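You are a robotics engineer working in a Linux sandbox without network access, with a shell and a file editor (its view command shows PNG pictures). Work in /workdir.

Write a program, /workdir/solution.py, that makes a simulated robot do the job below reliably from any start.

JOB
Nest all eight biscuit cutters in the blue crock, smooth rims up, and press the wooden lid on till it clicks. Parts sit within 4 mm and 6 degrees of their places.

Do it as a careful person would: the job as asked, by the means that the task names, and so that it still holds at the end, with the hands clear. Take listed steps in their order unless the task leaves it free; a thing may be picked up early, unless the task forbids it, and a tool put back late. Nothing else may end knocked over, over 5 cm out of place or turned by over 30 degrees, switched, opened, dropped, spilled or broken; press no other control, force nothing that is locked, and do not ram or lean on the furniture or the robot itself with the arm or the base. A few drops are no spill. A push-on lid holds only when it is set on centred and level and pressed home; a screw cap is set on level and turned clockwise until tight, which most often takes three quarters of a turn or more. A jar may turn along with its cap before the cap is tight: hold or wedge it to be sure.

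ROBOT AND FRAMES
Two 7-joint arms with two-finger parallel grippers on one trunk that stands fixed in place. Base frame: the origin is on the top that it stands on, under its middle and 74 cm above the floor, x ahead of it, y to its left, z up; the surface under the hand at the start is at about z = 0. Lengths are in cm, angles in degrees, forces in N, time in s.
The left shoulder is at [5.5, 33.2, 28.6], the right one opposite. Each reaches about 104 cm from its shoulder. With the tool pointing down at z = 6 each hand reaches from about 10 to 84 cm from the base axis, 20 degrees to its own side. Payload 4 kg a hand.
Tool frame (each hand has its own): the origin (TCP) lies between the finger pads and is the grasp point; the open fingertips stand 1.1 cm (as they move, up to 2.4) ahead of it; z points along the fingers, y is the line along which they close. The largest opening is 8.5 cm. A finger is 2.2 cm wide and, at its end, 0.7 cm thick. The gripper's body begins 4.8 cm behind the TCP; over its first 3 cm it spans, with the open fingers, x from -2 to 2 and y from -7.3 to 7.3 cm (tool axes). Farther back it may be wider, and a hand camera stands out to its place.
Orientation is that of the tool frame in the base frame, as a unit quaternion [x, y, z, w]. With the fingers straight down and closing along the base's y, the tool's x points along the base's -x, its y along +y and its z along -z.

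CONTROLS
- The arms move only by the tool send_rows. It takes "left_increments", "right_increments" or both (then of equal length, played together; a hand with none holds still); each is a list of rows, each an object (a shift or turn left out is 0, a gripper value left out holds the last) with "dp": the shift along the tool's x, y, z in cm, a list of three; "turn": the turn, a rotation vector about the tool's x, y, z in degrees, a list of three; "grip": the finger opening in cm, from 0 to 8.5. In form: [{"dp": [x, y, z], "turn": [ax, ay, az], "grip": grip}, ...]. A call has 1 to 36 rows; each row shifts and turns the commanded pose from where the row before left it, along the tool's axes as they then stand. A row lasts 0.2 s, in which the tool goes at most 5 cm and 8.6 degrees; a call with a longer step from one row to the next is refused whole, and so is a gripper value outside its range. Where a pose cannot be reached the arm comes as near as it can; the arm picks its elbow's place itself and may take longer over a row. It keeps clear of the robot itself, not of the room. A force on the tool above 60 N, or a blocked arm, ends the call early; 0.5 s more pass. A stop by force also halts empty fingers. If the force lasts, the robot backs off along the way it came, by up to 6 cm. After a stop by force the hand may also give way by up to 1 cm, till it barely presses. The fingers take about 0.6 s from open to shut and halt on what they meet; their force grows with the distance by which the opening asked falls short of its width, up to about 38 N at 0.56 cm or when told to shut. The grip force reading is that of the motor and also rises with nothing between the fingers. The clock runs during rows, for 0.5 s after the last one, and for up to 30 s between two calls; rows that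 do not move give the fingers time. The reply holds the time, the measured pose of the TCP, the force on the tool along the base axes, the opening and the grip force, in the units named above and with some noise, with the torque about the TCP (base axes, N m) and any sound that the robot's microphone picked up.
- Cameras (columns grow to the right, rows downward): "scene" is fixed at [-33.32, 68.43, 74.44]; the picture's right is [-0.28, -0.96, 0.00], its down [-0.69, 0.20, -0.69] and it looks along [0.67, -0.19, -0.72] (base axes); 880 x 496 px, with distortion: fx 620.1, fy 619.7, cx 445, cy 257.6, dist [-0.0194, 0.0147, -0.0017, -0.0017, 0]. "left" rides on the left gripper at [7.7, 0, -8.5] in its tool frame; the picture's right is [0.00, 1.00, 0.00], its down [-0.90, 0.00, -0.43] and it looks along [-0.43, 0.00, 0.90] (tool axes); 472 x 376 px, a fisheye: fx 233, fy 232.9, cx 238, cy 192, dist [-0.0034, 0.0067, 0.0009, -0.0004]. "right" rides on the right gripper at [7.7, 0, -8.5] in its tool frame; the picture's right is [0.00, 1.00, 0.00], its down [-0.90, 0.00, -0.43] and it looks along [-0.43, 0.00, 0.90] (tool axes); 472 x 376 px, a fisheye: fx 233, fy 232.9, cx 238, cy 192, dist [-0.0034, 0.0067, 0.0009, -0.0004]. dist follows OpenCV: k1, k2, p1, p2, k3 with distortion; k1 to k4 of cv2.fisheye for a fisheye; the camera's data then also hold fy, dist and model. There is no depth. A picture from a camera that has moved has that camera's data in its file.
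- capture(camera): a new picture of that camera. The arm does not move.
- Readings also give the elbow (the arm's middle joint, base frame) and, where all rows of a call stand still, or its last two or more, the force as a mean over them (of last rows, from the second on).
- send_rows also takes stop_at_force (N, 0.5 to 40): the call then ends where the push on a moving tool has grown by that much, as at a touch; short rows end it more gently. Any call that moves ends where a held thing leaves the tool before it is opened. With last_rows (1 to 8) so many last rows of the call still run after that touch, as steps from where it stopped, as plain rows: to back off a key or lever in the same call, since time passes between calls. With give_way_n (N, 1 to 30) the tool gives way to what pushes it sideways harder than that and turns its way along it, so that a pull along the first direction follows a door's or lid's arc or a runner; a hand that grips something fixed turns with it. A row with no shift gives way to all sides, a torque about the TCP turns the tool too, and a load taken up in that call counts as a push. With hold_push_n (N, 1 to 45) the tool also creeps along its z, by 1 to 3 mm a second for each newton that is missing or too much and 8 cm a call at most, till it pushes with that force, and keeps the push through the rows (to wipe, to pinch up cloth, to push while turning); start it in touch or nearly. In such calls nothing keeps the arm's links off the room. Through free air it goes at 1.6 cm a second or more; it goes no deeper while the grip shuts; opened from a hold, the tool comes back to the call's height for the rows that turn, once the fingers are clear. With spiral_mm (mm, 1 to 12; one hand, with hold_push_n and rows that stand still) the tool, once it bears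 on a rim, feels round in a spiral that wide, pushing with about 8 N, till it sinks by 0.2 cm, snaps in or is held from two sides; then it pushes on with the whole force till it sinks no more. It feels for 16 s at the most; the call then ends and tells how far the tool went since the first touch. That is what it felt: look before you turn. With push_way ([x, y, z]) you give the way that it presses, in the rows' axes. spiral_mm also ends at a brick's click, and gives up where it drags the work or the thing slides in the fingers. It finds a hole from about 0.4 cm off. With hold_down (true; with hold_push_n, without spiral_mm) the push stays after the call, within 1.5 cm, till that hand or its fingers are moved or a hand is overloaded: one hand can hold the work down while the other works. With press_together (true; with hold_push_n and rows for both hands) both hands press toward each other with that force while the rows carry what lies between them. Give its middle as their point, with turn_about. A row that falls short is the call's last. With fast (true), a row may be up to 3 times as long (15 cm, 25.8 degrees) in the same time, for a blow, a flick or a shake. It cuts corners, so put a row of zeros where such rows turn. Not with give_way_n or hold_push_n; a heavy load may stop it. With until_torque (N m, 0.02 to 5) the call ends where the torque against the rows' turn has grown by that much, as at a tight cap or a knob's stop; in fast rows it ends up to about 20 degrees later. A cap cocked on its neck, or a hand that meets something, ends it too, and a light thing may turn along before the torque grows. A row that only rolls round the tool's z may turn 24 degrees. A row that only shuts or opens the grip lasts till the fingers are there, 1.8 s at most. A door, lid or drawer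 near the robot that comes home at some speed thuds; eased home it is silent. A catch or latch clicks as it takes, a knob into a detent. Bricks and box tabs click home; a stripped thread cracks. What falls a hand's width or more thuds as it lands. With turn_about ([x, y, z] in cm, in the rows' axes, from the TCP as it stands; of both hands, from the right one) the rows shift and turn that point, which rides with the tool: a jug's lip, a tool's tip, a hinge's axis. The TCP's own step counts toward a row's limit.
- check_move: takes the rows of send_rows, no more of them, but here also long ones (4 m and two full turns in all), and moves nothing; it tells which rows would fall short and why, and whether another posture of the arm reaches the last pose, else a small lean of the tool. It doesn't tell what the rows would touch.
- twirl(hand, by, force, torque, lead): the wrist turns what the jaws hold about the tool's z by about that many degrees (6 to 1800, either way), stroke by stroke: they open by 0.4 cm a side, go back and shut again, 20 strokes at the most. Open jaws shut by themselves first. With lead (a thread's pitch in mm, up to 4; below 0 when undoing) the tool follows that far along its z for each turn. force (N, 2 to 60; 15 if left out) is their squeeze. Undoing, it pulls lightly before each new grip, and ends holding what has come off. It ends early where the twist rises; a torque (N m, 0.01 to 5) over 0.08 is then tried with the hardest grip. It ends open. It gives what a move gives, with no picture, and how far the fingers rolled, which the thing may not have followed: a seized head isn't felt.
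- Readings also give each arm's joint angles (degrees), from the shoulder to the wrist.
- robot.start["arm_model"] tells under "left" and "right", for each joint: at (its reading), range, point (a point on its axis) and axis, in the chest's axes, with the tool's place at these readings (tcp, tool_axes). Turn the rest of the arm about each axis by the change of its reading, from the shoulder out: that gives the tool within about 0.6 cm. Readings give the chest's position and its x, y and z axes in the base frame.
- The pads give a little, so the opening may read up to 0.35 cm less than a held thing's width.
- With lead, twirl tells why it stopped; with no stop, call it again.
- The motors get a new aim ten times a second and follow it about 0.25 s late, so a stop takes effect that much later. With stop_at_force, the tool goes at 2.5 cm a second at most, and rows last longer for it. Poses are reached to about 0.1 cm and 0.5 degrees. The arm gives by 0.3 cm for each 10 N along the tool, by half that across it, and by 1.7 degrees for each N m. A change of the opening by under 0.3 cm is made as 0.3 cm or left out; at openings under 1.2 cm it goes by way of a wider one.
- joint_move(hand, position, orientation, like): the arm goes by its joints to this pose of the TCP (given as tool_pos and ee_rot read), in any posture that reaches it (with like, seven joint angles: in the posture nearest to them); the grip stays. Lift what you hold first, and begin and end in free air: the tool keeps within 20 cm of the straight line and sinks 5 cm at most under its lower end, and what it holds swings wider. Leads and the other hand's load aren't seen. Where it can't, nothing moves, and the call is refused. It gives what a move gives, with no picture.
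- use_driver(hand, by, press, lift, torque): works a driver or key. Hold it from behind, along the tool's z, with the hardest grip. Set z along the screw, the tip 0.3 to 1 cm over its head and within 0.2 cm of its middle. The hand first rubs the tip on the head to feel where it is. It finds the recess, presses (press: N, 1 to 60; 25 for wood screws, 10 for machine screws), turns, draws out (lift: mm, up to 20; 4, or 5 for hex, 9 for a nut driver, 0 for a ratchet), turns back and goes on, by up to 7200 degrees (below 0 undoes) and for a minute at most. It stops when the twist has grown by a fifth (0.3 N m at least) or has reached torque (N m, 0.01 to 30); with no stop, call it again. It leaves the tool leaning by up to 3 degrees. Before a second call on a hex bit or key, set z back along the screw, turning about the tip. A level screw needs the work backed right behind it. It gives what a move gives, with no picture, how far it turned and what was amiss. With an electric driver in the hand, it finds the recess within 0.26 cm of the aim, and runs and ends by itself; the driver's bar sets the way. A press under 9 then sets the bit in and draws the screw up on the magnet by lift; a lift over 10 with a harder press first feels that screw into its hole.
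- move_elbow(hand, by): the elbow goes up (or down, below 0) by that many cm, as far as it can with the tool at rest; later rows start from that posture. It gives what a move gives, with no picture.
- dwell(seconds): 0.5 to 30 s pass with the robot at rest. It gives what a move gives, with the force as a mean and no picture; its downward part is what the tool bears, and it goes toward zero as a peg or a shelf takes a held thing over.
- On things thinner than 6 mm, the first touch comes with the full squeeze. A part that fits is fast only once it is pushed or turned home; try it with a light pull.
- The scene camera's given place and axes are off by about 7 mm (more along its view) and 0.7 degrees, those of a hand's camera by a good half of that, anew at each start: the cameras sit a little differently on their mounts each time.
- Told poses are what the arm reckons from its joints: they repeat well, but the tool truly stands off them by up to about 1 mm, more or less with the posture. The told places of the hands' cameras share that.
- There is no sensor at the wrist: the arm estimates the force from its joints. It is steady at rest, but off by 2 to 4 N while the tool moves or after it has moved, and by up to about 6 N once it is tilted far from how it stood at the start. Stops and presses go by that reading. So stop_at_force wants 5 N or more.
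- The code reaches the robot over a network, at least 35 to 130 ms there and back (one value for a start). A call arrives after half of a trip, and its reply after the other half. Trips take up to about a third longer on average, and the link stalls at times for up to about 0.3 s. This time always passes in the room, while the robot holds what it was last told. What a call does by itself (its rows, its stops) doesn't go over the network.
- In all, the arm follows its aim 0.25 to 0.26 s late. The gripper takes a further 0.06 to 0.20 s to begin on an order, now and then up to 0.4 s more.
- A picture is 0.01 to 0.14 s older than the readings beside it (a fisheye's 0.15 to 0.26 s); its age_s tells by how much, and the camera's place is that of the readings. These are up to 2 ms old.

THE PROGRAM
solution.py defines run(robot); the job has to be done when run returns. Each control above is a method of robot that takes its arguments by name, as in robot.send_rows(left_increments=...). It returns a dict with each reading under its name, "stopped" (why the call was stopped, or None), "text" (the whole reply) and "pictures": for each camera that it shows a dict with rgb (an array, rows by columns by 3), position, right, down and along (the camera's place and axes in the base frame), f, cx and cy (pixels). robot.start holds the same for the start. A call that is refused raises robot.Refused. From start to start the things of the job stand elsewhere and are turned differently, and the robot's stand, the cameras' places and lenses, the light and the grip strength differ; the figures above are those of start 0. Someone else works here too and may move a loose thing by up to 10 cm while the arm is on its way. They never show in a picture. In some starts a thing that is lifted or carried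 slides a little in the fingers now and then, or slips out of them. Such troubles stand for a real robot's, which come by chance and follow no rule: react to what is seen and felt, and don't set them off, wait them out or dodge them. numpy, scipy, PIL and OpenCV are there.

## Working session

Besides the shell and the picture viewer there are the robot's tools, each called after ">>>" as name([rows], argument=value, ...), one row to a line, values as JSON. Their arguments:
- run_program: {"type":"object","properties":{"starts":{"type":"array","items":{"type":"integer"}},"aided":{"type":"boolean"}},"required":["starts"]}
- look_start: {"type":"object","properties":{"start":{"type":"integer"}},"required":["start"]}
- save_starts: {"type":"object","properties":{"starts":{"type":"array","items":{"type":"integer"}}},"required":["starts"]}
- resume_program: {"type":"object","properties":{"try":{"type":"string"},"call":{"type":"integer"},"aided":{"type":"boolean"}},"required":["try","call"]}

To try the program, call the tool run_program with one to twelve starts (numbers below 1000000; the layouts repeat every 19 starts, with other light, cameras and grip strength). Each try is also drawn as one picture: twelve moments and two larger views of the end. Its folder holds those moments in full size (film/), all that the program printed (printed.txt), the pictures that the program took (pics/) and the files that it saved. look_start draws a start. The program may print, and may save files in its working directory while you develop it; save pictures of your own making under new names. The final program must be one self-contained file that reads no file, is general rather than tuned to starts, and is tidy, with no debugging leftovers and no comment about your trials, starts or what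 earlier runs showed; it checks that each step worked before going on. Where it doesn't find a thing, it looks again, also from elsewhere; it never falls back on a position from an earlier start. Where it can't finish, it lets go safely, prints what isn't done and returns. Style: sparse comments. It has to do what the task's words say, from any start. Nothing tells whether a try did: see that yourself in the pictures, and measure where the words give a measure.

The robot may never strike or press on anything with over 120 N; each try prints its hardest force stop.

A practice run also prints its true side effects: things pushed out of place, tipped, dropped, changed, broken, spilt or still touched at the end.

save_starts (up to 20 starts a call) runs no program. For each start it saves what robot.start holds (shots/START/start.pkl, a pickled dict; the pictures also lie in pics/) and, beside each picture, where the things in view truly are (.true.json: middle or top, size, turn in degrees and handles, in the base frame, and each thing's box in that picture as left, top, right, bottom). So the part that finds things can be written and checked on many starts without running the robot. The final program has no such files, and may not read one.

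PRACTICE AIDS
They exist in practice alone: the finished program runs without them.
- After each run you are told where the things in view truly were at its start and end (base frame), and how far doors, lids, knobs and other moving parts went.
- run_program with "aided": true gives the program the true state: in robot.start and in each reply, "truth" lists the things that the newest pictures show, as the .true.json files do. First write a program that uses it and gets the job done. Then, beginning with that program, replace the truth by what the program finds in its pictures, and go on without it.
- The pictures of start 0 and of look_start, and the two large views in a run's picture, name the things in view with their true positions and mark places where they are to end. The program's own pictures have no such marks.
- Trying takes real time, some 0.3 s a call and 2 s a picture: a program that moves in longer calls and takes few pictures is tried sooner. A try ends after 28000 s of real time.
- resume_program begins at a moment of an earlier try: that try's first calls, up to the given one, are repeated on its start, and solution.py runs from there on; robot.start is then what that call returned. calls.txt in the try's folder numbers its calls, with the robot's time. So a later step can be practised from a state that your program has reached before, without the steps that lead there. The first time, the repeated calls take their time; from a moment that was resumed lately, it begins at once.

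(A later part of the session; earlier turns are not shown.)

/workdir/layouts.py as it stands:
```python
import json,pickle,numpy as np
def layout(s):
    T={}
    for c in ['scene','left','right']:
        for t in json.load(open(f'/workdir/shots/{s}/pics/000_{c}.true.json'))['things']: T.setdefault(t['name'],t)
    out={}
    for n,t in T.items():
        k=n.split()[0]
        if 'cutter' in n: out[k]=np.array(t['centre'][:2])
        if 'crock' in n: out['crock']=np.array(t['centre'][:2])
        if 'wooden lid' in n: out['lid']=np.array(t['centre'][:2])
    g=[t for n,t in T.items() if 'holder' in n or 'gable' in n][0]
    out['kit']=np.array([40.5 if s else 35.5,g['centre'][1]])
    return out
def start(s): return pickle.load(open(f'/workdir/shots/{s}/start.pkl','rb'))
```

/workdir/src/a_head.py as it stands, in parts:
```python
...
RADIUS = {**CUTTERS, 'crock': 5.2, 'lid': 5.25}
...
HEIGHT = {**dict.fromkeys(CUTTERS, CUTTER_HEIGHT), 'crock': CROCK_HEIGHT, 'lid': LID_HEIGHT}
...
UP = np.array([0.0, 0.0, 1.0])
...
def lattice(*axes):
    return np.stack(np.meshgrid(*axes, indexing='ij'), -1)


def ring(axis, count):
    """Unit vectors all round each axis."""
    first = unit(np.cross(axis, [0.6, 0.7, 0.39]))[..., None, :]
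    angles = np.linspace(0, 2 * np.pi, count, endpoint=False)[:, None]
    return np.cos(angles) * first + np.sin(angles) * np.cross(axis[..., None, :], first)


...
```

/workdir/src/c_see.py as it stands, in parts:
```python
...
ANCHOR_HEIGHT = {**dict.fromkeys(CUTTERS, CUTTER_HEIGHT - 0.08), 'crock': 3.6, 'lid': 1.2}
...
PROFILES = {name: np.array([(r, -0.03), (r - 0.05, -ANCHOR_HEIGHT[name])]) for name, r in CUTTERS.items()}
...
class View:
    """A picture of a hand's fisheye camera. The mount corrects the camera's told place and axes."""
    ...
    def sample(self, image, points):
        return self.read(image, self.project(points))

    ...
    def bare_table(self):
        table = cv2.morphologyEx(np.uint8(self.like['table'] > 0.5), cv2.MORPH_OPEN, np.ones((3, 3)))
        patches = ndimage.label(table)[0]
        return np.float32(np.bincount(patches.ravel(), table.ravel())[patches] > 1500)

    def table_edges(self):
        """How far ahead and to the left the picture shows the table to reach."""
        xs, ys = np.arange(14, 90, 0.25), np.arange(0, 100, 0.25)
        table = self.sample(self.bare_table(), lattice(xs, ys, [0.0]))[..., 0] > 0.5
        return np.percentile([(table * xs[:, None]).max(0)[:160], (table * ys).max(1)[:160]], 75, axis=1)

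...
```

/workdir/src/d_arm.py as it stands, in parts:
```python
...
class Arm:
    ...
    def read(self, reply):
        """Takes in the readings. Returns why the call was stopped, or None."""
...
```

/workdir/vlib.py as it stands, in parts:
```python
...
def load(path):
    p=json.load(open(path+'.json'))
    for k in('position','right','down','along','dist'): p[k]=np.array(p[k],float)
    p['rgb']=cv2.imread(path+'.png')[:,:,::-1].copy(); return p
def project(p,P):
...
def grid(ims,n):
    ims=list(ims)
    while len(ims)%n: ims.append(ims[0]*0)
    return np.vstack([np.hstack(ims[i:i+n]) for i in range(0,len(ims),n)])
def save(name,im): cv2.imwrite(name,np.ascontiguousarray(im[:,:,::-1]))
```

```bash
cd /workdir && grep -E "HELD|NEST|Trouble|close|REFUSED" runs/007_start24/printed.txt | tail -n 42; echo; grep -E "HELD|Trouble|close|REFUSED" runs/007_start2/printed.txt; tail -n 12 runs/007_start2/printed.txt
```

```text
      HELD grasp white [-0.01  0.08 -0.11] [ 0.01 -0.03 -0.11] -0.0 s0.54 [-0.02 -0.04 -0.04] 1.2 s0.56 true [-0.17 -0.    0.  ] 0
      HELD look white [-0.01  0.08 -0.11] [ 0.01 -0.06 -0.06] -0.0 s0.59 [ 0.01 -0.07 -0.05] 0.4 s0.59 true [-0.1  -0.05 -0.01] 0
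      NEST white True [-0.   -0.01] z 4.08 s 0.78 c 1.00 true [-0.1  0.1  0.4]
      HELD grasp teal [-0.05  0.02  0.45] [ 0.02  0.03 -0.17] -0.0 s0.51 [ 0.02  0.03 -0.17] 0.0 s0.51 true [ 0.   -0.16  0.  ] 0
      HELD look teal [-0.05  0.02  0.45] [-0.02  0.01 -0.16] -0.0 s0.57 [-0.02  0.01 -0.16] 0.1 s0.57 true [-0.03 -0.11  0.01] 0
      NEST white True [-0.06  0.06] z 4.15 s 0.79 c 1.00 true [-0.1  0.1  0.4]
      NEST teal True [-0.02 -0.11] z 4.17 s 0.69 c 1.00 true [-0.1 -0.1  0.4]
      HELD grasp green [ 0.01 -0.06  0.36] [ 0.02  0.04 -0.12] -0.0 s0.50 [ 0.01  0.04 -0.08] 1.0 s0.51 true [0.1  0.02 0.  ] 0
      HELD look green [ 0.01 -0.06  0.36] [-0.    0.08 -0.11] -0.0 s0.59 [ 0.    0.08 -0.1 ] 0.4 s0.59 true [ 0.09  0.05 -0.04] 0
      NEST teal True [-0.04 -0.15] z 4.23 s 0.65 c 1.00 true [-0.1 -0.1  0.4]
      NEST green True [-0.01 -0.1 ] z 4.19 s 0.60 c 1.00 true [0.  0.  0.4]
Trouble: the fingers missed yellow
      HELD grasp yellow [-0.01  0.01  0.73] [-0.01  0.01 -0.06] 0.0 s0.50 [-0.    0.   -0.08] 1.1 s0.50 true [ 0.04 -0.1   0.01] 0
      HELD look yellow [-0.01  0.01  0.73] [ 0.03  0.05 -0.14] -0.0 s0.53 [ 0.03  0.05 -0.12] 1.1 s0.53 true [-0.08 -0.14  0.02] 0
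      NEST green True [ 0.05 -0.06] z 4.14 s 0.53 c 0.98 true [0.  0.  0.4]
      NEST yellow True [ 0.08 -0.01] z 4.12 s 0.74 c 1.00 true [0.  0.  0.4]
      HELD grasp orange [ 0.03 -0.01  0.76] [ 0.02  0.03 -0.08] 0.0 s0.44 [ 0.11  0.07 -0.23] -2.1 s0.46 true [ 0.02 -0.07  0.  ] 0
      HELD look orange [ 0.03 -0.01  0.76] [ 0.   -0.   -0.09] 0.0 s0.50 [ 0.01 -0.   -0.09] 0.2 s0.50 true [ 0.02 -0.05 -0.04] 0
      NEST yellow True [ 0.03 -0.03] z 4.12 s 0.70 c 1.00 true [0.  0.  0.4]
      NEST orange True [ 0.02 -0.08] z 3.92 s 0.60 c 1.00 true [ 0.  -0.1  0.4]
      HELD grasp red [0.03 0.01 0.92] [ 0.   -0.02 -0.02] 0.0 s0.48 [-0.02 -0.02  0.01] 0.5 s0.48 true [ 0.01 -0.06  0.  ] 0
      HELD look red [0.03 0.01 0.92] [-0.02  0.03  0.04] 0.0 s0.53 [-0.03  0.03  0.08] 1.1 s0.54 true [-0.03 -0.09  0.02] 0
      NEST orange True [ 0.09 -0.13] z 3.98 s 0.62 c 1.00 true [ 0.  -0.1  0.4]
      NEST red True [ 0.1  -0.08] z 3.92 s 0.58 c 1.00 true [0.1 0.  0.4]
      HELD grasp pink [ 0.02 -0.01  1.  ] [-0.15  0.01  0.23] 0.0 s0.49 [-0.12  0.01  0.18] -0.7 s0.49 true [ 0.03 -0.06 -0.  ] 0
      HELD look pink [ 0.02 -0.01  1.  ] [-0.06  0.08  0.05] 0.0 s0.47 [-0.01  0.08  0.02] 1.2 s0.48 true [ 0.04 -0.08  0.03] 0
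      NEST red True [ 0.1  -0.05] z 3.88 s 0.53 c 1.00 true [0.1 0.  0.4]
      NEST pink True [ 0.14 -0.07] z 3.97 s 0.73 c 1.00 true [0.1 0.  0.4]
      HELD grasp purple [-0.01 -0.02  1.23] [-0.1   0.06  0.02] 0.0 s0.42 [-0.12  0.06  0.05] 2.0 s0.42 true [-0.01 -0.08 -0.  ] 0
      HELD look purple [-0.01 -0.02  1.23] [-0.12  0.06  0.09] 0.0 s0.44 [-0.06  0.06  0.04] 2.3 s0.46 true [ 0.03 -0.09 -0.  ] 0
      NEST pink True [ 0.21 -0.02] z 4.11 s 0.75 c 1.00 true [0.1 0.  0.4]
      NEST purple True [ 0.07 -0.03] z 3.84 s 0.63 c 1.00 true [0.  0.  0.4]
      HELD grasp lid [-0.01  0.    2.92] [-0.01  0.01 -0.01] 0.0 s0.43 [-0.01  0.02 -0.03] -0.3 s0.43 true [ 0.11 -0.   -0.  ] 0
215  338.8 r close/line_up/travel/swing   [40.49 14.77 11.17] ph -0 [54 48  0 70  0 62 74] w 2.5 F [0.4, -1.0, -1.5]   
      HELD look lid [-0.01  0.    2.92] [-0.02  0.    0.04] 0.0 s0.53 [-0.02  0.01  0.04] -0.1 s0.53 true [ 0.13 -0.07 -0.  ] 0
218  342.4 r close/line_up/move           [36.22 20.29  9.2 ] ph 0 [60 52  0 65  0 63 67] w 2.5 F [1.2, -0.3, -0.4]   
219  343.5 r close/line_up/move           [36.25 20.3   8.92] ph 0 [60 52  0 65  0 63 67] w 2.5 F [0.1, 0.0, 1.2]   
220  345.7 r close/move                   [36.31 20.33  7.87] ph 0 [60 53  0 65  0 62 67] w 2.5 F [0.5, -0.6, -0.2]  stopped in row 8 (right hand): the force on the tool changed by as much as was asked; the commanded pose now lies on the row's line, as far along as the tool got 
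221  347.3 r close                        [36.29 20.34  7.65] ph 0 [60 53 -1 66  0 61 67] w 2.5 F [-2.6, -7.9, 19.5] snap  
222  348.7 r close/let_go/grip            [36.28 20.33  7.64] ph 0 [60 53 -1 66  1 61 67] w 3.33 F [1.8, 0.0, -0.5]   
223  350.8 r close/let_go/move            [36.3  20.26  9.87] ph -0 [60 52 -1 64  1 64 67] w 3.33 F [0.8, -0.5, -2.5]   

      HELD grasp white [ 0.01  0.04 -0.15] [-0.04 -0.01  0.01] 0.0 s0.63 [-0.03 -0.01  0.03] 0.5 s0.64 true [ 0.15 -0.14  0.  ] 0
      HELD look white [ 0.01  0.04 -0.15] [ 0.01 -0.02  0.02] -0.0 s0.56 [ 0.   -0.02  0.04] 0.3 s0.56 true [ 0.17 -0.1  -0.04] 0
      HELD grasp teal [-0.05 -0.03  0.21] [ 0.04  0.05 -0.02] -0.0 s0.49 [ 0.04  0.05 -0.01] 0.3 s0.49 true [0.18 0.03 0.  ] 0
      HELD look teal [-0.05 -0.03  0.21] [ 0.08  0.02 -0.01] -0.0 s0.52 [ 0.08  0.02 -0.01] 0.2 s0.52 true [ 0.18 -0.05  0.04] 0
      HELD grasp green [0.01 0.04 0.38] [-0.01 -0.05 -0.04] -0.0 s0.46 [-0.01 -0.04 -0.04] 0.1 s0.46 true [ 0.08 -0.07  0.  ] 0
      HELD look green [0.01 0.04 0.38] [-0.04 -0.04 -0.  ] -0.0 s0.49 [-0.05 -0.04  0.01] 0.4 s0.49 true [ 0.13 -0.08 -0.02] 0
      HELD grasp yellow [ 0.05 -0.01  0.84] [-0.03  0.01 -0.06] 0.0 s0.43 [-0.04  0.01 -0.07] 0.4 s0.43 true [ 0.17 -0.07 -0.2 ] 0
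      HELD grasp yellow [ 0.06 -0.01  0.63] [-0.16 -0.04  0.22] 0.0 s0.49 [ 0.02  0.02 -0.04] -2.5 s0.51 true [0.01 0.06 0.  ] 0
      HELD look yellow [ 0.06 -0.01  0.63] [ 0.01  0.07 -0.05] 0.0 s0.49 [ 0.01  0.07 -0.05] 0.0 s0.49 true [-0.04  0.05  0.01] 0
      HELD grasp orange [0.01 0.   0.87] [-0.07 -0.03  0.04] -0.0 s0.39 [-0.03 -0.   -0.03] -1.1 s0.40 true [ 0.02 -0.02  0.  ] 0
      HELD look orange [0.01 0.   0.87] [-0.04  0.02  0.04] 0.0 s0.51 [-0.04  0.02  0.04] -0.0 s0.51 true [-0.06 -0.04 -0.03] 0
      HELD grasp red [-0.11 -0.06  1.28] [ 0.08  0.13 -0.13] -0.0 s0.51 [ 0.06  0.13 -0.09] 1.4 s0.50 true [-0.    0.03 -0.  ] 0
      HELD look red [-0.11 -0.06  1.28] [ 0.01  0.11 -0.08] -0.0 s0.65 [ 0.01  0.11 -0.08] -0.7 s0.65 true [-0.03  0.09  0.02] 0
      HELD grasp pink [-0.08  0.01  1.32] [-0.05  0.04 -0.04] -0.0 s0.50 [-0.05  0.03 -0.04] 0.1 s0.50 true [-0.02 -0.01 -0.01] 0
      HELD look pink [-0.08  0.01  1.32] [-0.12  0.05  0.  ] -0.0 s0.44 [-0.08  0.04  0.  ] 4.8 s0.45 true [-0.04 -0.01 -0.03] 0
      HELD grasp purple [0.01 0.02 1.1 ] [-0.12  0.01  0.03] 0.0 s0.48 [-0.12  0.01  0.04] 0.9 s0.48 true [ 0.12 -0.06 -0.01] 0
      HELD look purple [0.01 0.02 1.1 ] [-0.13 -0.01  0.02] 0.0 s0.55 [-0.11 -0.01 -0.  ] 0.5 s0.56 true [ 0.06 -0.   -0.08] 0
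      HELD grasp lid [ 0.01 -0.04  2.91] [-0.04  0.01  0.09] 0.0 s0.34 [-0.04  0.01  0.09] 0.1 s0.34 true [-0.    0.12  0.  ] 0
236  394.3 l close/line_up/travel/swing   [36.63 26.37 11.23] ph -0 [ 11  19  -1 127   1  34 -13] w 2.48 F [2.5, 2.7, -2.9]   
      HELD look lid [ 0.01 -0.04  2.91] [-0.04  0.    0.11] -0.0 s0.35 [-0.06  0.01  0.05] -1.8 s0.36 true [-0.03  0.12 -0.01] 0
239  397.9 l close/line_up/move           [43.73 26.53  9.17] ph -0 [  9  28  -1 116   1  36 -11] w 2.48 F [-1.1, 0.5, -1.2]   
240  399.1 l close/line_up/move           [43.69 26.5   8.84] ph -0 [  9  29  -1 116   1  36 -11] w 2.48 F [-1.3, 1.1, -0.9]   
241  401.1 l close/move                   [43.72 26.54  7.83] ph -0 [  9  30  -1 117   1  33 -10] w 2.48 F [0.3, 0.6, -0.2]  stopped in row 7 (left hand): the force on the tool changed by as much as was asked; the commanded pose now lies on the row's line, as far along as the tool got 
242  402.6 l close                        [43.77 26.56  7.6 ] ph 0 [  9  30  -1 117   1  33 -10] w 2.48 F [-3.6, 1.1, 17.8] snap  
243  404.4 l close/let_go/grip            [43.74 26.56  7.59] ph 0 [  9  30  -1 117   1  33 -10] w 3.33 F [0.2, -0.1, -0.8]   
244  406.6 l close/let_go/move            [43.72 26.51 10.31] ph 0 [  9  27  -1 116   1  37 -10] w 3.33 F [0.4, 0.6, -3.9]   
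234  390.0 l pick/move                    [60.14 21.09  7.14] ph 0 [ 12  47  -1  81   0  52 -12] w 2.48 F [0.4, 2.2, -4.1]   
235  391.4 l pick/move                    [60.07 21.1   9.67] ph 0 [ 12  44  -1  80   0  55 -12] w 2.48 F [0.2, 0.9, -4.7]   
236  394.3 l close/line_up/travel/swing   [36.63 26.37 11.23] ph -0 [ 11  19  -1 127   1  34 -13] w 2.48 F [2.5, 2.7, -2.9]   
      see 238 [ 0.12 -0.23 -0.2   0.07  0.4   0.  ] [73.85 55.6 ] crock[0.   0.08]
      HELD look lid [ 0.01 -0.04  2.91] [-0.04  0.    0.11] -0.0 s0.35 [-0.06  0.01  0.05] -1.8 s0.36 true [-0.03  0.12 -0.01] 0
239  397.9 l close/line_up/move           [43.73 26.53  9.17] ph -0 [  9  28  -1 116   1  36 -11] w 2.48 F [-1.1, 0.5, -1.2]   
240  399.1 l close/line_up/move           [43.69 26.5   8.84] ph -0 [  9  29  -1 116   1  36 -11] w 2.48 F [-1.3, 1.1, -0.9]   
241  401.1 l close/move                   [43.72 26.54  7.83] ph -0 [  9  30  -1 117   1  33 -10] w 2.48 F [0.3, 0.6, -0.2]  stopped in row 7 (left hand): the force on the tool changed by as much as was asked; the commanded pose now lies on the row's line, as far along as the tool got 
242  402.6 l close                        [43.77 26.56  7.6 ] ph 0 [  9  30  -1 117   1  33 -10] w 2.48 F [-3.6, 1.1, 17.8] snap  
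243  404.4 l close/let_go/grip            [43.74 26.56  7.59] ph 0 [  9  30  -1 117   1  33 -10] w 3.33 F [0.2, -0.1, -0.8]   
244  406.6 l close/let_go/move            [43.72 26.51 10.31] ph 0 [  9  27  -1 116   1  37 -10] w 3.33 F [0.4, 0.6, -3.9]   
245  408.6 l move                         [43.71 26.53 18.27] ph 0 [  8  19  -1 109   0  52 -10] w 3.33 F [0.8, 0.9, -2.6]   
```

View /workdir/runs/007_start2/film.png

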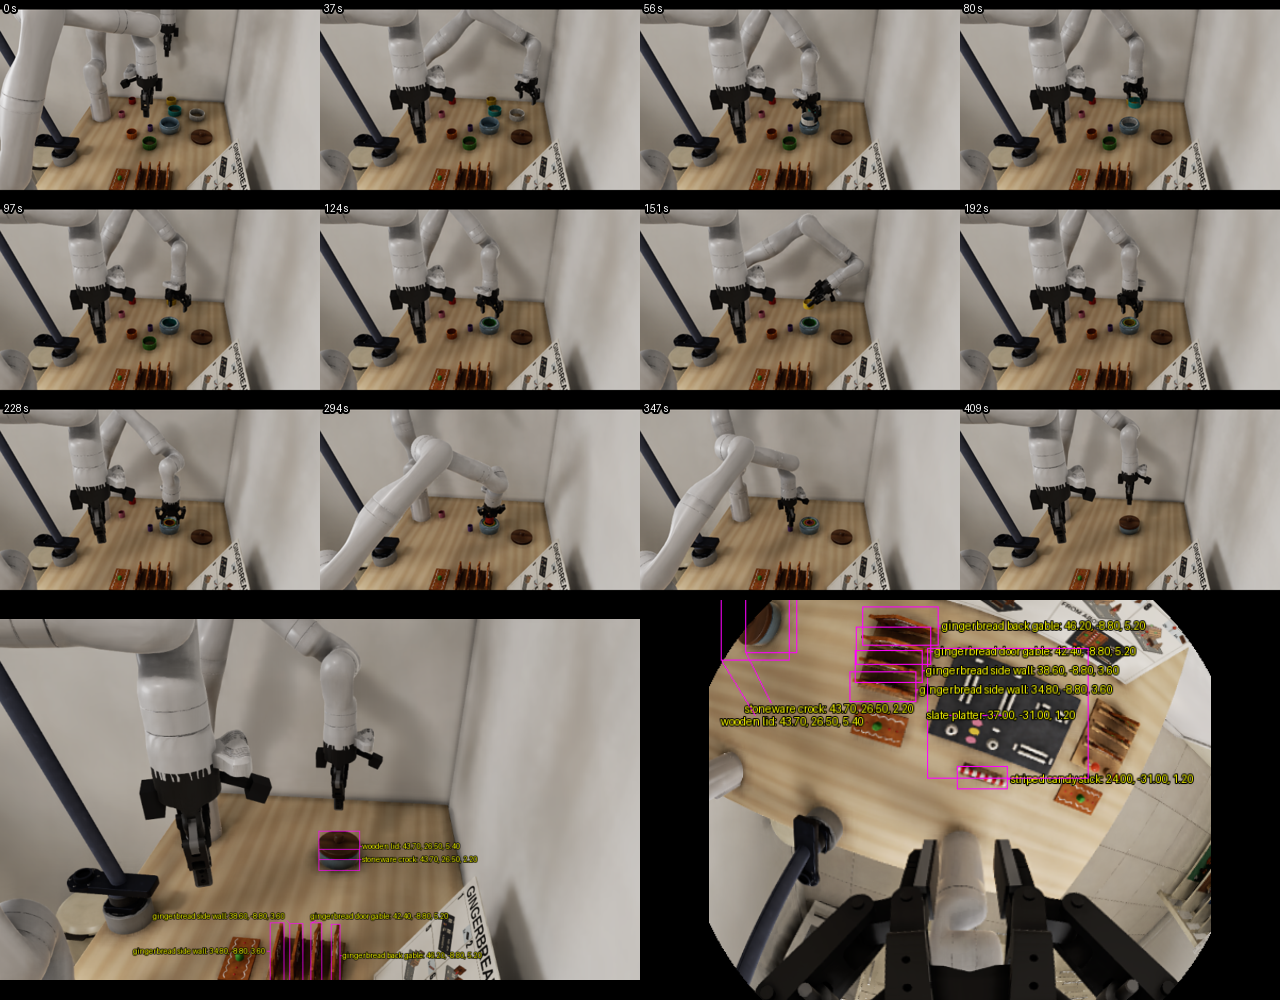

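```bash
cd /workdir && cat > tl.py <<'EOF'
import pickle,sys,time
exec(''.join(open(f'/workdir/src/{f}.py').read() for f in('a_head','b_plan','c_see','d_arm','e_job')))
from vlib import grid,save
np.set_printoptions(precision=2,suppress=True,linewidth=200)
def key(n): return 'crock' if 'crock' in n else 'lid' if 'wooden lid' in n else n.split()[0] if 'cutter' in n else None
def caps(run):
    log=pickle.load(open(f'runs/{run}/log.pkl','rb')); out=[]; last=log[0][2]
    for i,(n,k,r) in enumerate(log):
        if 'right_tool_pos' in r: last=r
        if n.startswith('capture'):
            side=list(r['pictures'])[0]
            T={key(t['name']):np.array(t['centre'])+[0,0,ANCHOR_HEIGHT[key(t['name'])]-HEIGHT[key(t['name'])]/2] for t in r.get('truth',[]) if key(t['name'])}
            out.append(dict(i=i,tag=n[8:],side=side,pic=r['pictures'][side],T=T,last=last,truth=r.get('truth'),mount=r.get('mount',np.zeros(6)),hold=r.get('hold')))
    return out
def crop(v,name,a,size=400,gamma=0.7,like=False,margin=2.0):
    c=v.project(a); half=int((RADIUS[name]+margin)*233/np.linalg.norm(a-v.position)*1.25); k=size/2/half
    M=np.float32([[k,0,size/2-k*c[0]],[0,k,size/2-k*c[1]]])
    src=v.rgb if not like else np.dstack([v.like[name]*255]*3)
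    return cv2.warpAffine((255*np.clip(src/255,0,1)**gamma).astype(np.uint8),M,(size,size),flags=cv2.INTER_CUBIC),M
def overlay(v,name,a,ax=UP,**kw):
    im,M=crop(v,name,a,**kw); o=ring(ax,48)
    for r,z in PROFILES[name][:2]:
        for q in v.project(a+r*o+z*ax)@M[:,:2].T+M[:,2]: cv2.circle(im,(int(q[0]),int(q[1])),1,(255,255,255) if name!='white' else (255,0,0),-1)
    return im
EOF
cat > t11.py <<'EOF'
from tl import *
for run in('007_start24','007_start2'):
    ims=[]
    for c in caps(run):
        v=View(c['pic'],np.zeros(6)); e=v.table_edges()
        print(c['i'],e,end=' | ')
        if run=='007_start24' and c['i'] in(49,57): ims+= [c['pic']['rgb'],np.uint8(np.dstack([v.bare_table()*255]*3))]
    print()
    if ims: save('v/a.png',grid(ims,2))
EOF
python3 t11.py
```

```text
7 [66.   45.25] | 10 [73.75 44.75] | 13 [64.75 43.75] | 17 [71.31 35.5 ] | 22 [68.56 16.5 ] | 27 [58.25 44.25] | 35 [58.25 44.25] | 39 [31.81 47.  ] | 44 [ 0.   73.06] | 49 [73.  45.5] | 57 [72.81 45.5 ] | 61 [52.06 44.  ] | 66 [35.19 43.25] | 72 [59.12 44.75] | 80 [59.75 44.75] | 84 [73.5  38.75] | 93 [73.25 38.75] | 97 [73.75 40.  ] | 102 [73.75 42.81] | 107 [64.25 41.25] | 115 [64.5 41. ] | 119 [43.56 19.31] | 124 [50.12 21.81] | 129 [62.06 37.  ] | 137 [62. 37.] | 141 [28.5 17. ] | 146 [34.  15.5] | 151 [53.75 44.  ] | 159 [54. 44.] | 163 [55.5 45. ] | 168 [53.5  45.25] | 173 [60.75 39.25] | 181 [60.75 39.25] | 185 [62.25 45.  ] | 190 [52.25 45.75] | 195 [73.  33.5] | 203 [73.  33.5] | 207 [72.75  4.31] | 212 [72.   12.31] | 217 [72.75 41.31] | 
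7 [73.5  55.25] | 10 [66.   56.25] | 13 [74.5 55.5] | 17 [74.5  51.75] | 22 [74.25 40.56] | 27 [74.25 55.25] | 35 [74.5  55.25] | 39 [71.38 55.75] | 44 [65.44 55.5 ] | 49 [74.5 55.5] | 57 [74.5 55.5] | 61 [74.25 49.06] | 66 [74.   40.25] | 71 [74.5 55.5] | 79 [74.5 55.5] | 83 [ 0.   56.25] | 88 [ 0.  56.5] | 99 [57.75 56.  ] | 103 [65.25 55.5 ] | 108 [65.25 55.5 ] | 113 [67.75 45.75] | 121 [67.75 45.75] | 125 [58.25 29.5 ] | 130 [59.06 35.5 ] | 135 [73.5 38.5] | 143 [73.5  38.75] | 149 [73.75 56.  ] | 152 [74.25 55.5 ] | 155 [61.   55.75] | 159 [20.25 55.5 ] | 164 [ 0.   55.75] | 169 [74.25 49.  ] | 177 [74.25 48.81] | 181 [32.81 55.5 ] | 186 [17.88 55.5 ] | 191 [74.25 55.5 ] | 199 [74.5 55.5] | 203 [48.5 49. ] | 208 [50.75 46.5 ] | 213 [60.5  54.75] | 221 [60.5  54.75] | 228 [69.5 56. ] | 233 [74. 56.] | 238 [54.25 56.  ] | 
```

View /workdir/v/a.png

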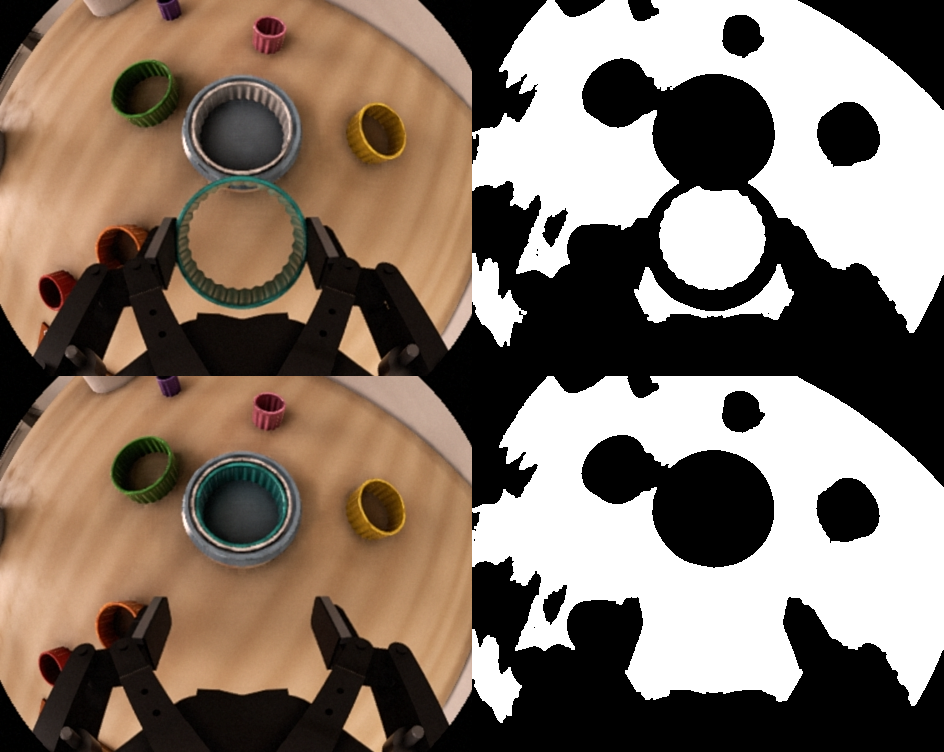

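```bash
cd /workdir && cat > t11.py <<'EOF'
from tl import *
ims=[]
for c in caps('007_start24'):
    if c['i'] in(39,44):
        v=View(c['pic'],np.zeros(6))
        ims+= [c['pic']['rgb'],np.uint8(v.rgb.clip(0,255)),np.uint8(np.dstack([v.bare_table()*255]*3))]
save('v/a.png',grid(ims,3))
EOF
python3 t11.py
```

```text
(no output)
```

View /workdir/v/a.png

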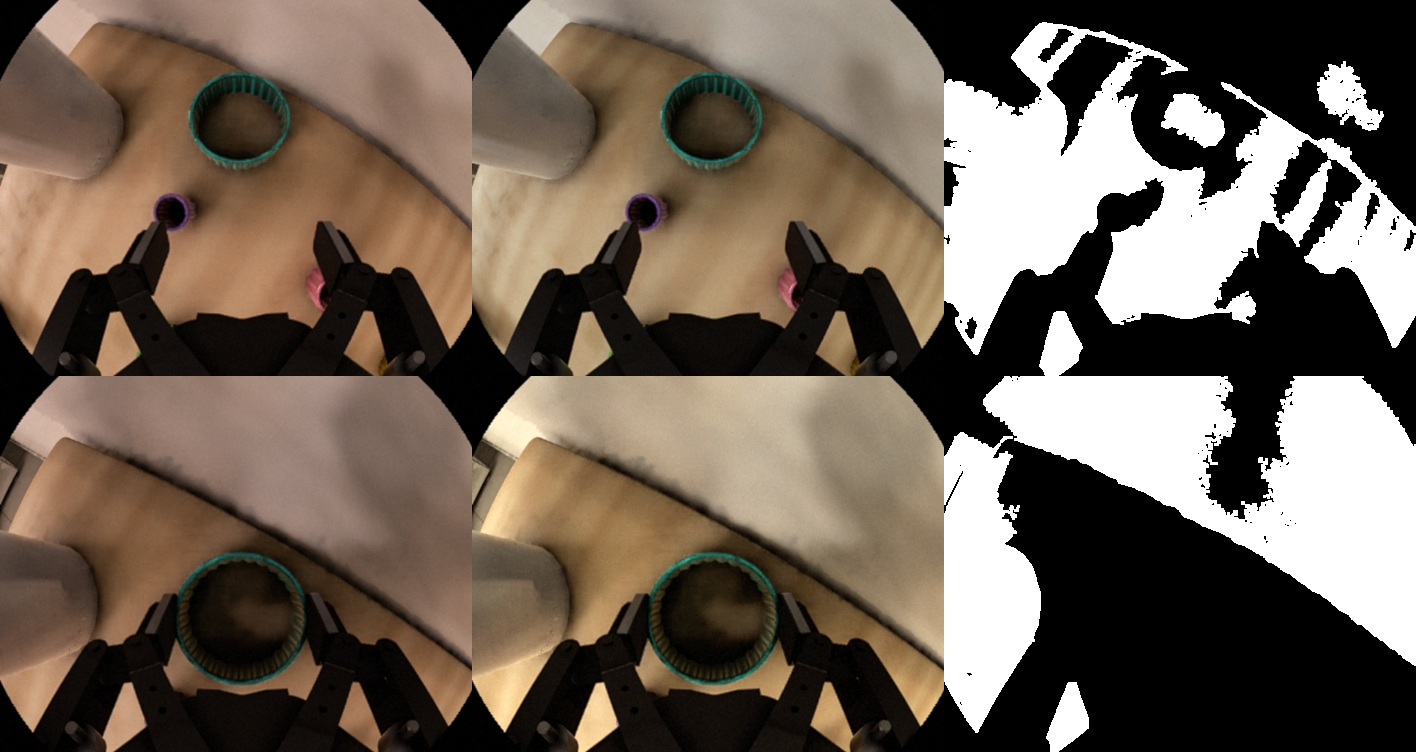

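```bash
cd /workdir && cat > t11.py <<'EOF'
from tl import *
from layouts import start
def tab(p):
    v=View(p,np.zeros(6)); raw=p['rgb'].astype(np.float32)
    top=v.sample(raw,lattice(np.arange(12,60.0),np.arange(-8,40.0),[0.0])).reshape(-1,3)+1
    top=np.log(top[(top.mean(1)>50)&(top[:,0]>1.3*top[:,2])])
    if len(top)<20: return np.zeros(4)
    m=np.median(top-top[:,1:2],0)
    return np.array([m[0],m[2],np.exp(np.median(top[:,1])),len(top)])
for run in('007_start24','007_start2'):
    log=pickle.load(open(f'runs/{run}/log.pkl','rb'))
    print('start',*[f"{s} {tab(log[0][2]['pictures'][s])}" for s in('left','right')])
    for c in caps(run)[:22]: print(c['i'],c['side'],np.array(c['pic']['position']),tab(c['pic']))
for s in range(19): print(s,*[f"{k} {tab(start(s)['pictures'][k])}" for k in('left','right')])
EOF
python3 t11.py
```

```text
start left [   0.22   -0.3   123.57 1852.  ] right [   0.3    -0.34  121.82 1884.  ]
7 right [26.16 22.43 25.54] [   0.29   -0.33  129.75 1750.  ]
10 right [41.13 20.36 30.57] [   0.29   -0.31  127.5  1797.  ]
13 right [32.18  6.62 25.52] [   0.29   -0.33  127.67 1694.  ]
17 right [50.52 13.47 17.12] [   0.29   -0.32  133.06 1181.  ]
22 right [54.83  7.98 11.53] [  0.28  -0.29 130.02 664.  ]
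27 right [36.61 19.77 17.81] [   0.29   -0.32  134.87 1098.  ]
35 right [36.64 19.74 17.82] [   0.3    -0.33  129.45 1093.  ]
39 right [23.02 34.81 18.22] [  0.3   -0.32 124.6  415.  ]
44 right [18.58 42.42 14.78] [  0.3   -0.3  104.93  68.  ]
49 right [39.36 14.87 21.18] [   0.29   -0.32  135.41 1469.  ]
57 right [39.36 14.85 21.2 ] [   0.29   -0.32  134.41 1505.  ]
61 right [24.55 19.95 17.15] [   0.29   -0.33  128.48 1266.  ]
66 right [18.11 22.62 12.01] [  0.3   -0.33 123.23 877.  ]
72 right [35.63 20.53 18.37] [   0.29   -0.32  122.22 1170.  ]
80 right [35.62 20.52 18.37] [   0.29   -0.32  131.28 1255.  ]
84 right [48.09 26.24 17.08] [   0.28   -0.3   137.25 1141.  ]
93 right [48.01 26.22 17.08] [   0.28   -0.31  122.32 1096.  ]
97 right [54.72 21.15 17.06] [  0.27  -0.31 136.11 972.  ]
102 right [57.61 28.38 13.6 ] [  0.28  -0.31 133.56 581.  ]
107 right [35.5  18.76 19.99] [   0.29   -0.32  132.2  1404.  ]
115 right [35.36 18.74 19.96] [   0.29   -0.32  130.52 1436.  ]
119 right [32.19  5.9  17.11] [  0.29  -0.32 137.28 900.  ]
start left [   0.09   -0.24  135.15 1676.  ] right [   0.17   -0.31  126.62 1865.  ]
7 left [33.46 40.4  25.49] [   0.09   -0.25  137.74 1576.  ]
10 left [48.15 35.25 30.51] [   0.09   -0.24  134.   1554.  ]
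13 left [36.79 22.65 25.51] [   0.1    -0.26  120.9  1211.  ]
17 left [57.52 38.07 17.19] [  0.1   -0.25 117.68  72.  ]
22 left [52.53 33.   11.48] [  0.1   -0.27 106.5  181.  ]
27 left [43.36 26.16 17.84] [  0.1   -0.25 118.58 619.  ]
35 left [43.31 26.15 17.83] [  0.1   -0.25 119.05 665.  ]
39 left [45.18 40.6  17.08] [  0.09  -0.26 119.77 203.  ]
44 left [41.66 34.62 11.86] [  0.09  -0.25 129.19 297.  ]
49 left [43.48 26.14 18.09] [  0.1   -0.25 117.34 615.  ]
57 left [43.53 26.07 18.09] [  0.1   -0.25 125.74 670.  ]
61 left [35.4  12.3  17.18] [   0.1    -0.26  119.55 1246.  ]
66 left [31.88  6.09 12.04] [  0.1   -0.26 128.82 943.  ]
71 left [43.41 25.95 18.4 ] [  0.1   -0.25 118.97 646.  ]
79 left [43.38 25.98 18.38] [  0.1   -0.25 131.   689.  ]
83 left [42.84 40.46 11.59] [0. 0. 0. 0.]
88 left [42.8  39.75  3.32] [0. 0. 0. 0.]
99 left [45.19 40.66 22.47] [   0.09   -0.24  136.91 1199.  ]
103 left [42.66 39.65 17.12] [  0.09  -0.25 124.94 921.  ]
108 left [46.1  45.69 12.27] [  0.09  -0.25 134.41 457.  ]
113 left [44.07 27.29 18.6 ] [   0.1    -0.24  123.11 1170.  ]
121 left [44.12 27.29 18.61] [   0.09   -0.24  131.28 1254.  ]
0 left [   0.23   -0.3   118.98 1311.  ] right [   0.19   -0.29  137.75 1550.  ]
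1 left [   0.13   -0.26  149.09 1894.  ] right [   0.16   -0.32  138.1  1936.  ]
2 left [   0.09   -0.24  135.15 1676.  ] right [   0.17   -0.31  126.62 1865.  ]
3 left [   0.19   -0.24  106.17 1821.  ] right [   0.19   -0.25  119.73 1866.  ]
4 left [   0.14   -0.28  152.19 1841.  ] right [   0.2    -0.31  141.5  1896.  ]
5 left [   0.12   -0.2   126.   1459.  ] right [   0.13   -0.23  116.09 1834.  ]
6 left [   0.18   -0.28  155.51 1874.  ] right [   0.15   -0.28  184.06 2001.  ]
7 left [   0.12   -0.22  126.8  1642.  ] right [   0.14   -0.24  108.44 1818.  ]
8 left [   0.15   -0.24  132.96 1435.  ] right [   0.18   -0.27  125.03 1880.  ]
9 left [   0.22   -0.34  122.31 1742.  ] right [   0.2    -0.3   124.26 1874.  ]
10 left [   0.18   -0.28  158.41 1834.  ] right [   0.2    -0.3   159.94 2016.  ]
11 left [   0.2    -0.28  146.26 1893.  ] right [   0.17   -0.26  135.47 1994.  ]
12 left [   0.19   -0.27  134.46 1820.  ] right [   0.18   -0.31  124.06 1893.  ]
13 left [   0.22   -0.33  147.42 1921.  ] right [   0.19   -0.32  111.02 1887.  ]
14 left [   0.14   -0.2   143.04 1669.  ] right [   0.16   -0.21  115.43 1859.  ]
15 left [   0.26   -0.35  142.87 1787.  ] right [   0.17   -0.31  136.14 1819.  ]
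16 left [   0.21   -0.31  119.08 1780.  ] right [   0.16   -0.3   125.12 1906.  ]
17 left [   0.15   -0.27  168.   1794.  ] right [   0.14   -0.26  124.79 1872.  ]
18 left [   0.19   -0.26  147.   1556.  ] right [   0.12   -0.28  133.92 1486.  ]
```

```bash
cd /workdir && python3 - <<'EOF'
import pickle
log=pickle.load(open('runs/007_start24/log.pkl','rb'))
for i in (84,85,86,87,88,93):
    n,k,r=log[i]; print(i,n,list(r.keys()),list(r.get('pictures',{})),[ (t['name'],t['centre']) for t in r.get('truth',[]) if 'yellow' in t['name']])
print(log[84][2]['truth'][0]); print(log[86][2]['text'])
EOF
nproc; du -sh runs/007_start24; df -h /workdir | tail -1
```

```text
84 capture:pick/look ['stopped', 'text', 'taken', 'truth', 'pictures'] ['right'] [('yellow biscuit cutter', [47.8, 28.0, 1.6])]
85 send_rows:pick/move ['stopped', 'text', 'clock', 'left_tool_pos', 'left_ee_rot', 'left_wrist_force', 'left_moment', 'left_width', 'left_grip_force', 'left_joint angles', 'left_elbow', 'right_tool_pos', 'right_ee_rot', 'right_wrist_force', 'right_moment', 'right_width', 'right_grip_force', 'right_joint angles', 'right_elbow', "right joints allow a turn about the tool's z of", 'chest position', 'chest axes', 'truth', 'pictures'] [] [('yellow biscuit cutter', [55.2, 22.9, 1.6])]
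86 send_rows:pick/move ['stopped', 'text', 'clock', 'left_tool_pos', 'left_ee_rot', 'left_wrist_force', 'left_moment', 'left_width', 'left_grip_force', 'left_joint angles', 'left_elbow', 'right_tool_pos', 'right_ee_rot', 'right_wrist_force', 'right_moment', 'right_width', 'right_grip_force', 'right_joint angles', 'right_elbow', "right joints allow a turn about the tool's z of", 'chest position', 'chest axes', 'truth', 'pictures'] [] [('yellow biscuit cutter', [55.2, 22.9, 1.6])]
87 send_rows:pick/grip ['stopped', 'text', 'clock', 'left_tool_pos', 'left_ee_rot', 'left_wrist_force', 'left_mean force', 'left_moment', 'left_width', 'left_grip_force', 'left_joint angles', 'left_elbow', 'right_tool_pos', 'right_ee_rot', 'right_wrist_force', 'right_mean force', 'right_moment', 'right_width', 'right_grip_force', 'right_joint angles', 'right_elbow', "right joints allow a turn about the tool's z of", 'chest position', 'chest axes', 'truth', 'pictures'] [] [('yellow biscuit cutter', [55.2, 22.9, 1.6])]
88 send_rows:back_off/grip ['stopped', 'text', 'clock', 'left_tool_pos', 'left_ee_rot', 'left_wrist_force', 'left_mean force', 'left_moment', 'left_width', 'left_grip_force', 'left_joint angles', 'left_elbow', 'right_tool_pos', 'right_ee_rot', 'right_wrist_force', 'right_mean force', 'right_moment', 'right_width', 'right_grip_force', 'right_joint angles', 'right_elbow', "right joints allow a turn about the tool's z of", 'chest position', 'chest axes', 'truth', 'pictures'] [] [('yellow biscuit cutter', [55.2, 22.9, 1.6])]
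93 capture:pick/look ['stopped', 'text', 'taken', 'truth', 'pictures'] ['right'] [('yellow biscuit cutter', [55.2, 22.9, 1.6])]
{'name': 'stoneware crock', 'centre': [36.2, 20.3, 2.2], 'size': [10.4, 10.4, 4.4], 'yaw': -98.0, 'tilt': 0, 'foot_top_z': [0.0, 4.4]}
clock: 157.1
left_tool_pos: [39.98, 33.02, 66.0]
left_ee_rot: [0.959, -0.001, 0.284, 0.0]
left_wrist_force: [0.8, -0.5, -2.8]
left_moment: [0.29, -0.14, 0.17]
left_width: 3.01
left_grip_force: 0.0
left_joint angles: [0.9, -7.8, 0.9, 54.2, 0.1, 100.5, 0.2]
left_elbow: [0.29, 33.6, 70.3]
right_tool_pos: [47.94, 27.84, 3.87]
right_ee_rot: [0.706, 0.703, 0.061, -0.062]
right_wrist_force: [1.1, -0.1, 1.1]
right_moment: [0.01, 0.04, 0.05]
right_width: 7.17
right_grip_force: 0.0
right_joint angles: [53.0, 69.6, 0.8, 36.8, -7.5, 65.9, 39.7]
right_elbow: [30.2, -1.79, 43.19]
right joints allow a turn about the tool's z of: [230.0, -150.0]
chest position: [-0.0, 0.0, 28.59]
chest axes: [[1.0, 0.0, 0.0], [0.0, 1.0, 0.0], [0.0, 0.0, 1.0]]
2
39M	runs/007_start24
/dev/vda        252G  1.7G   80G   3% /
```

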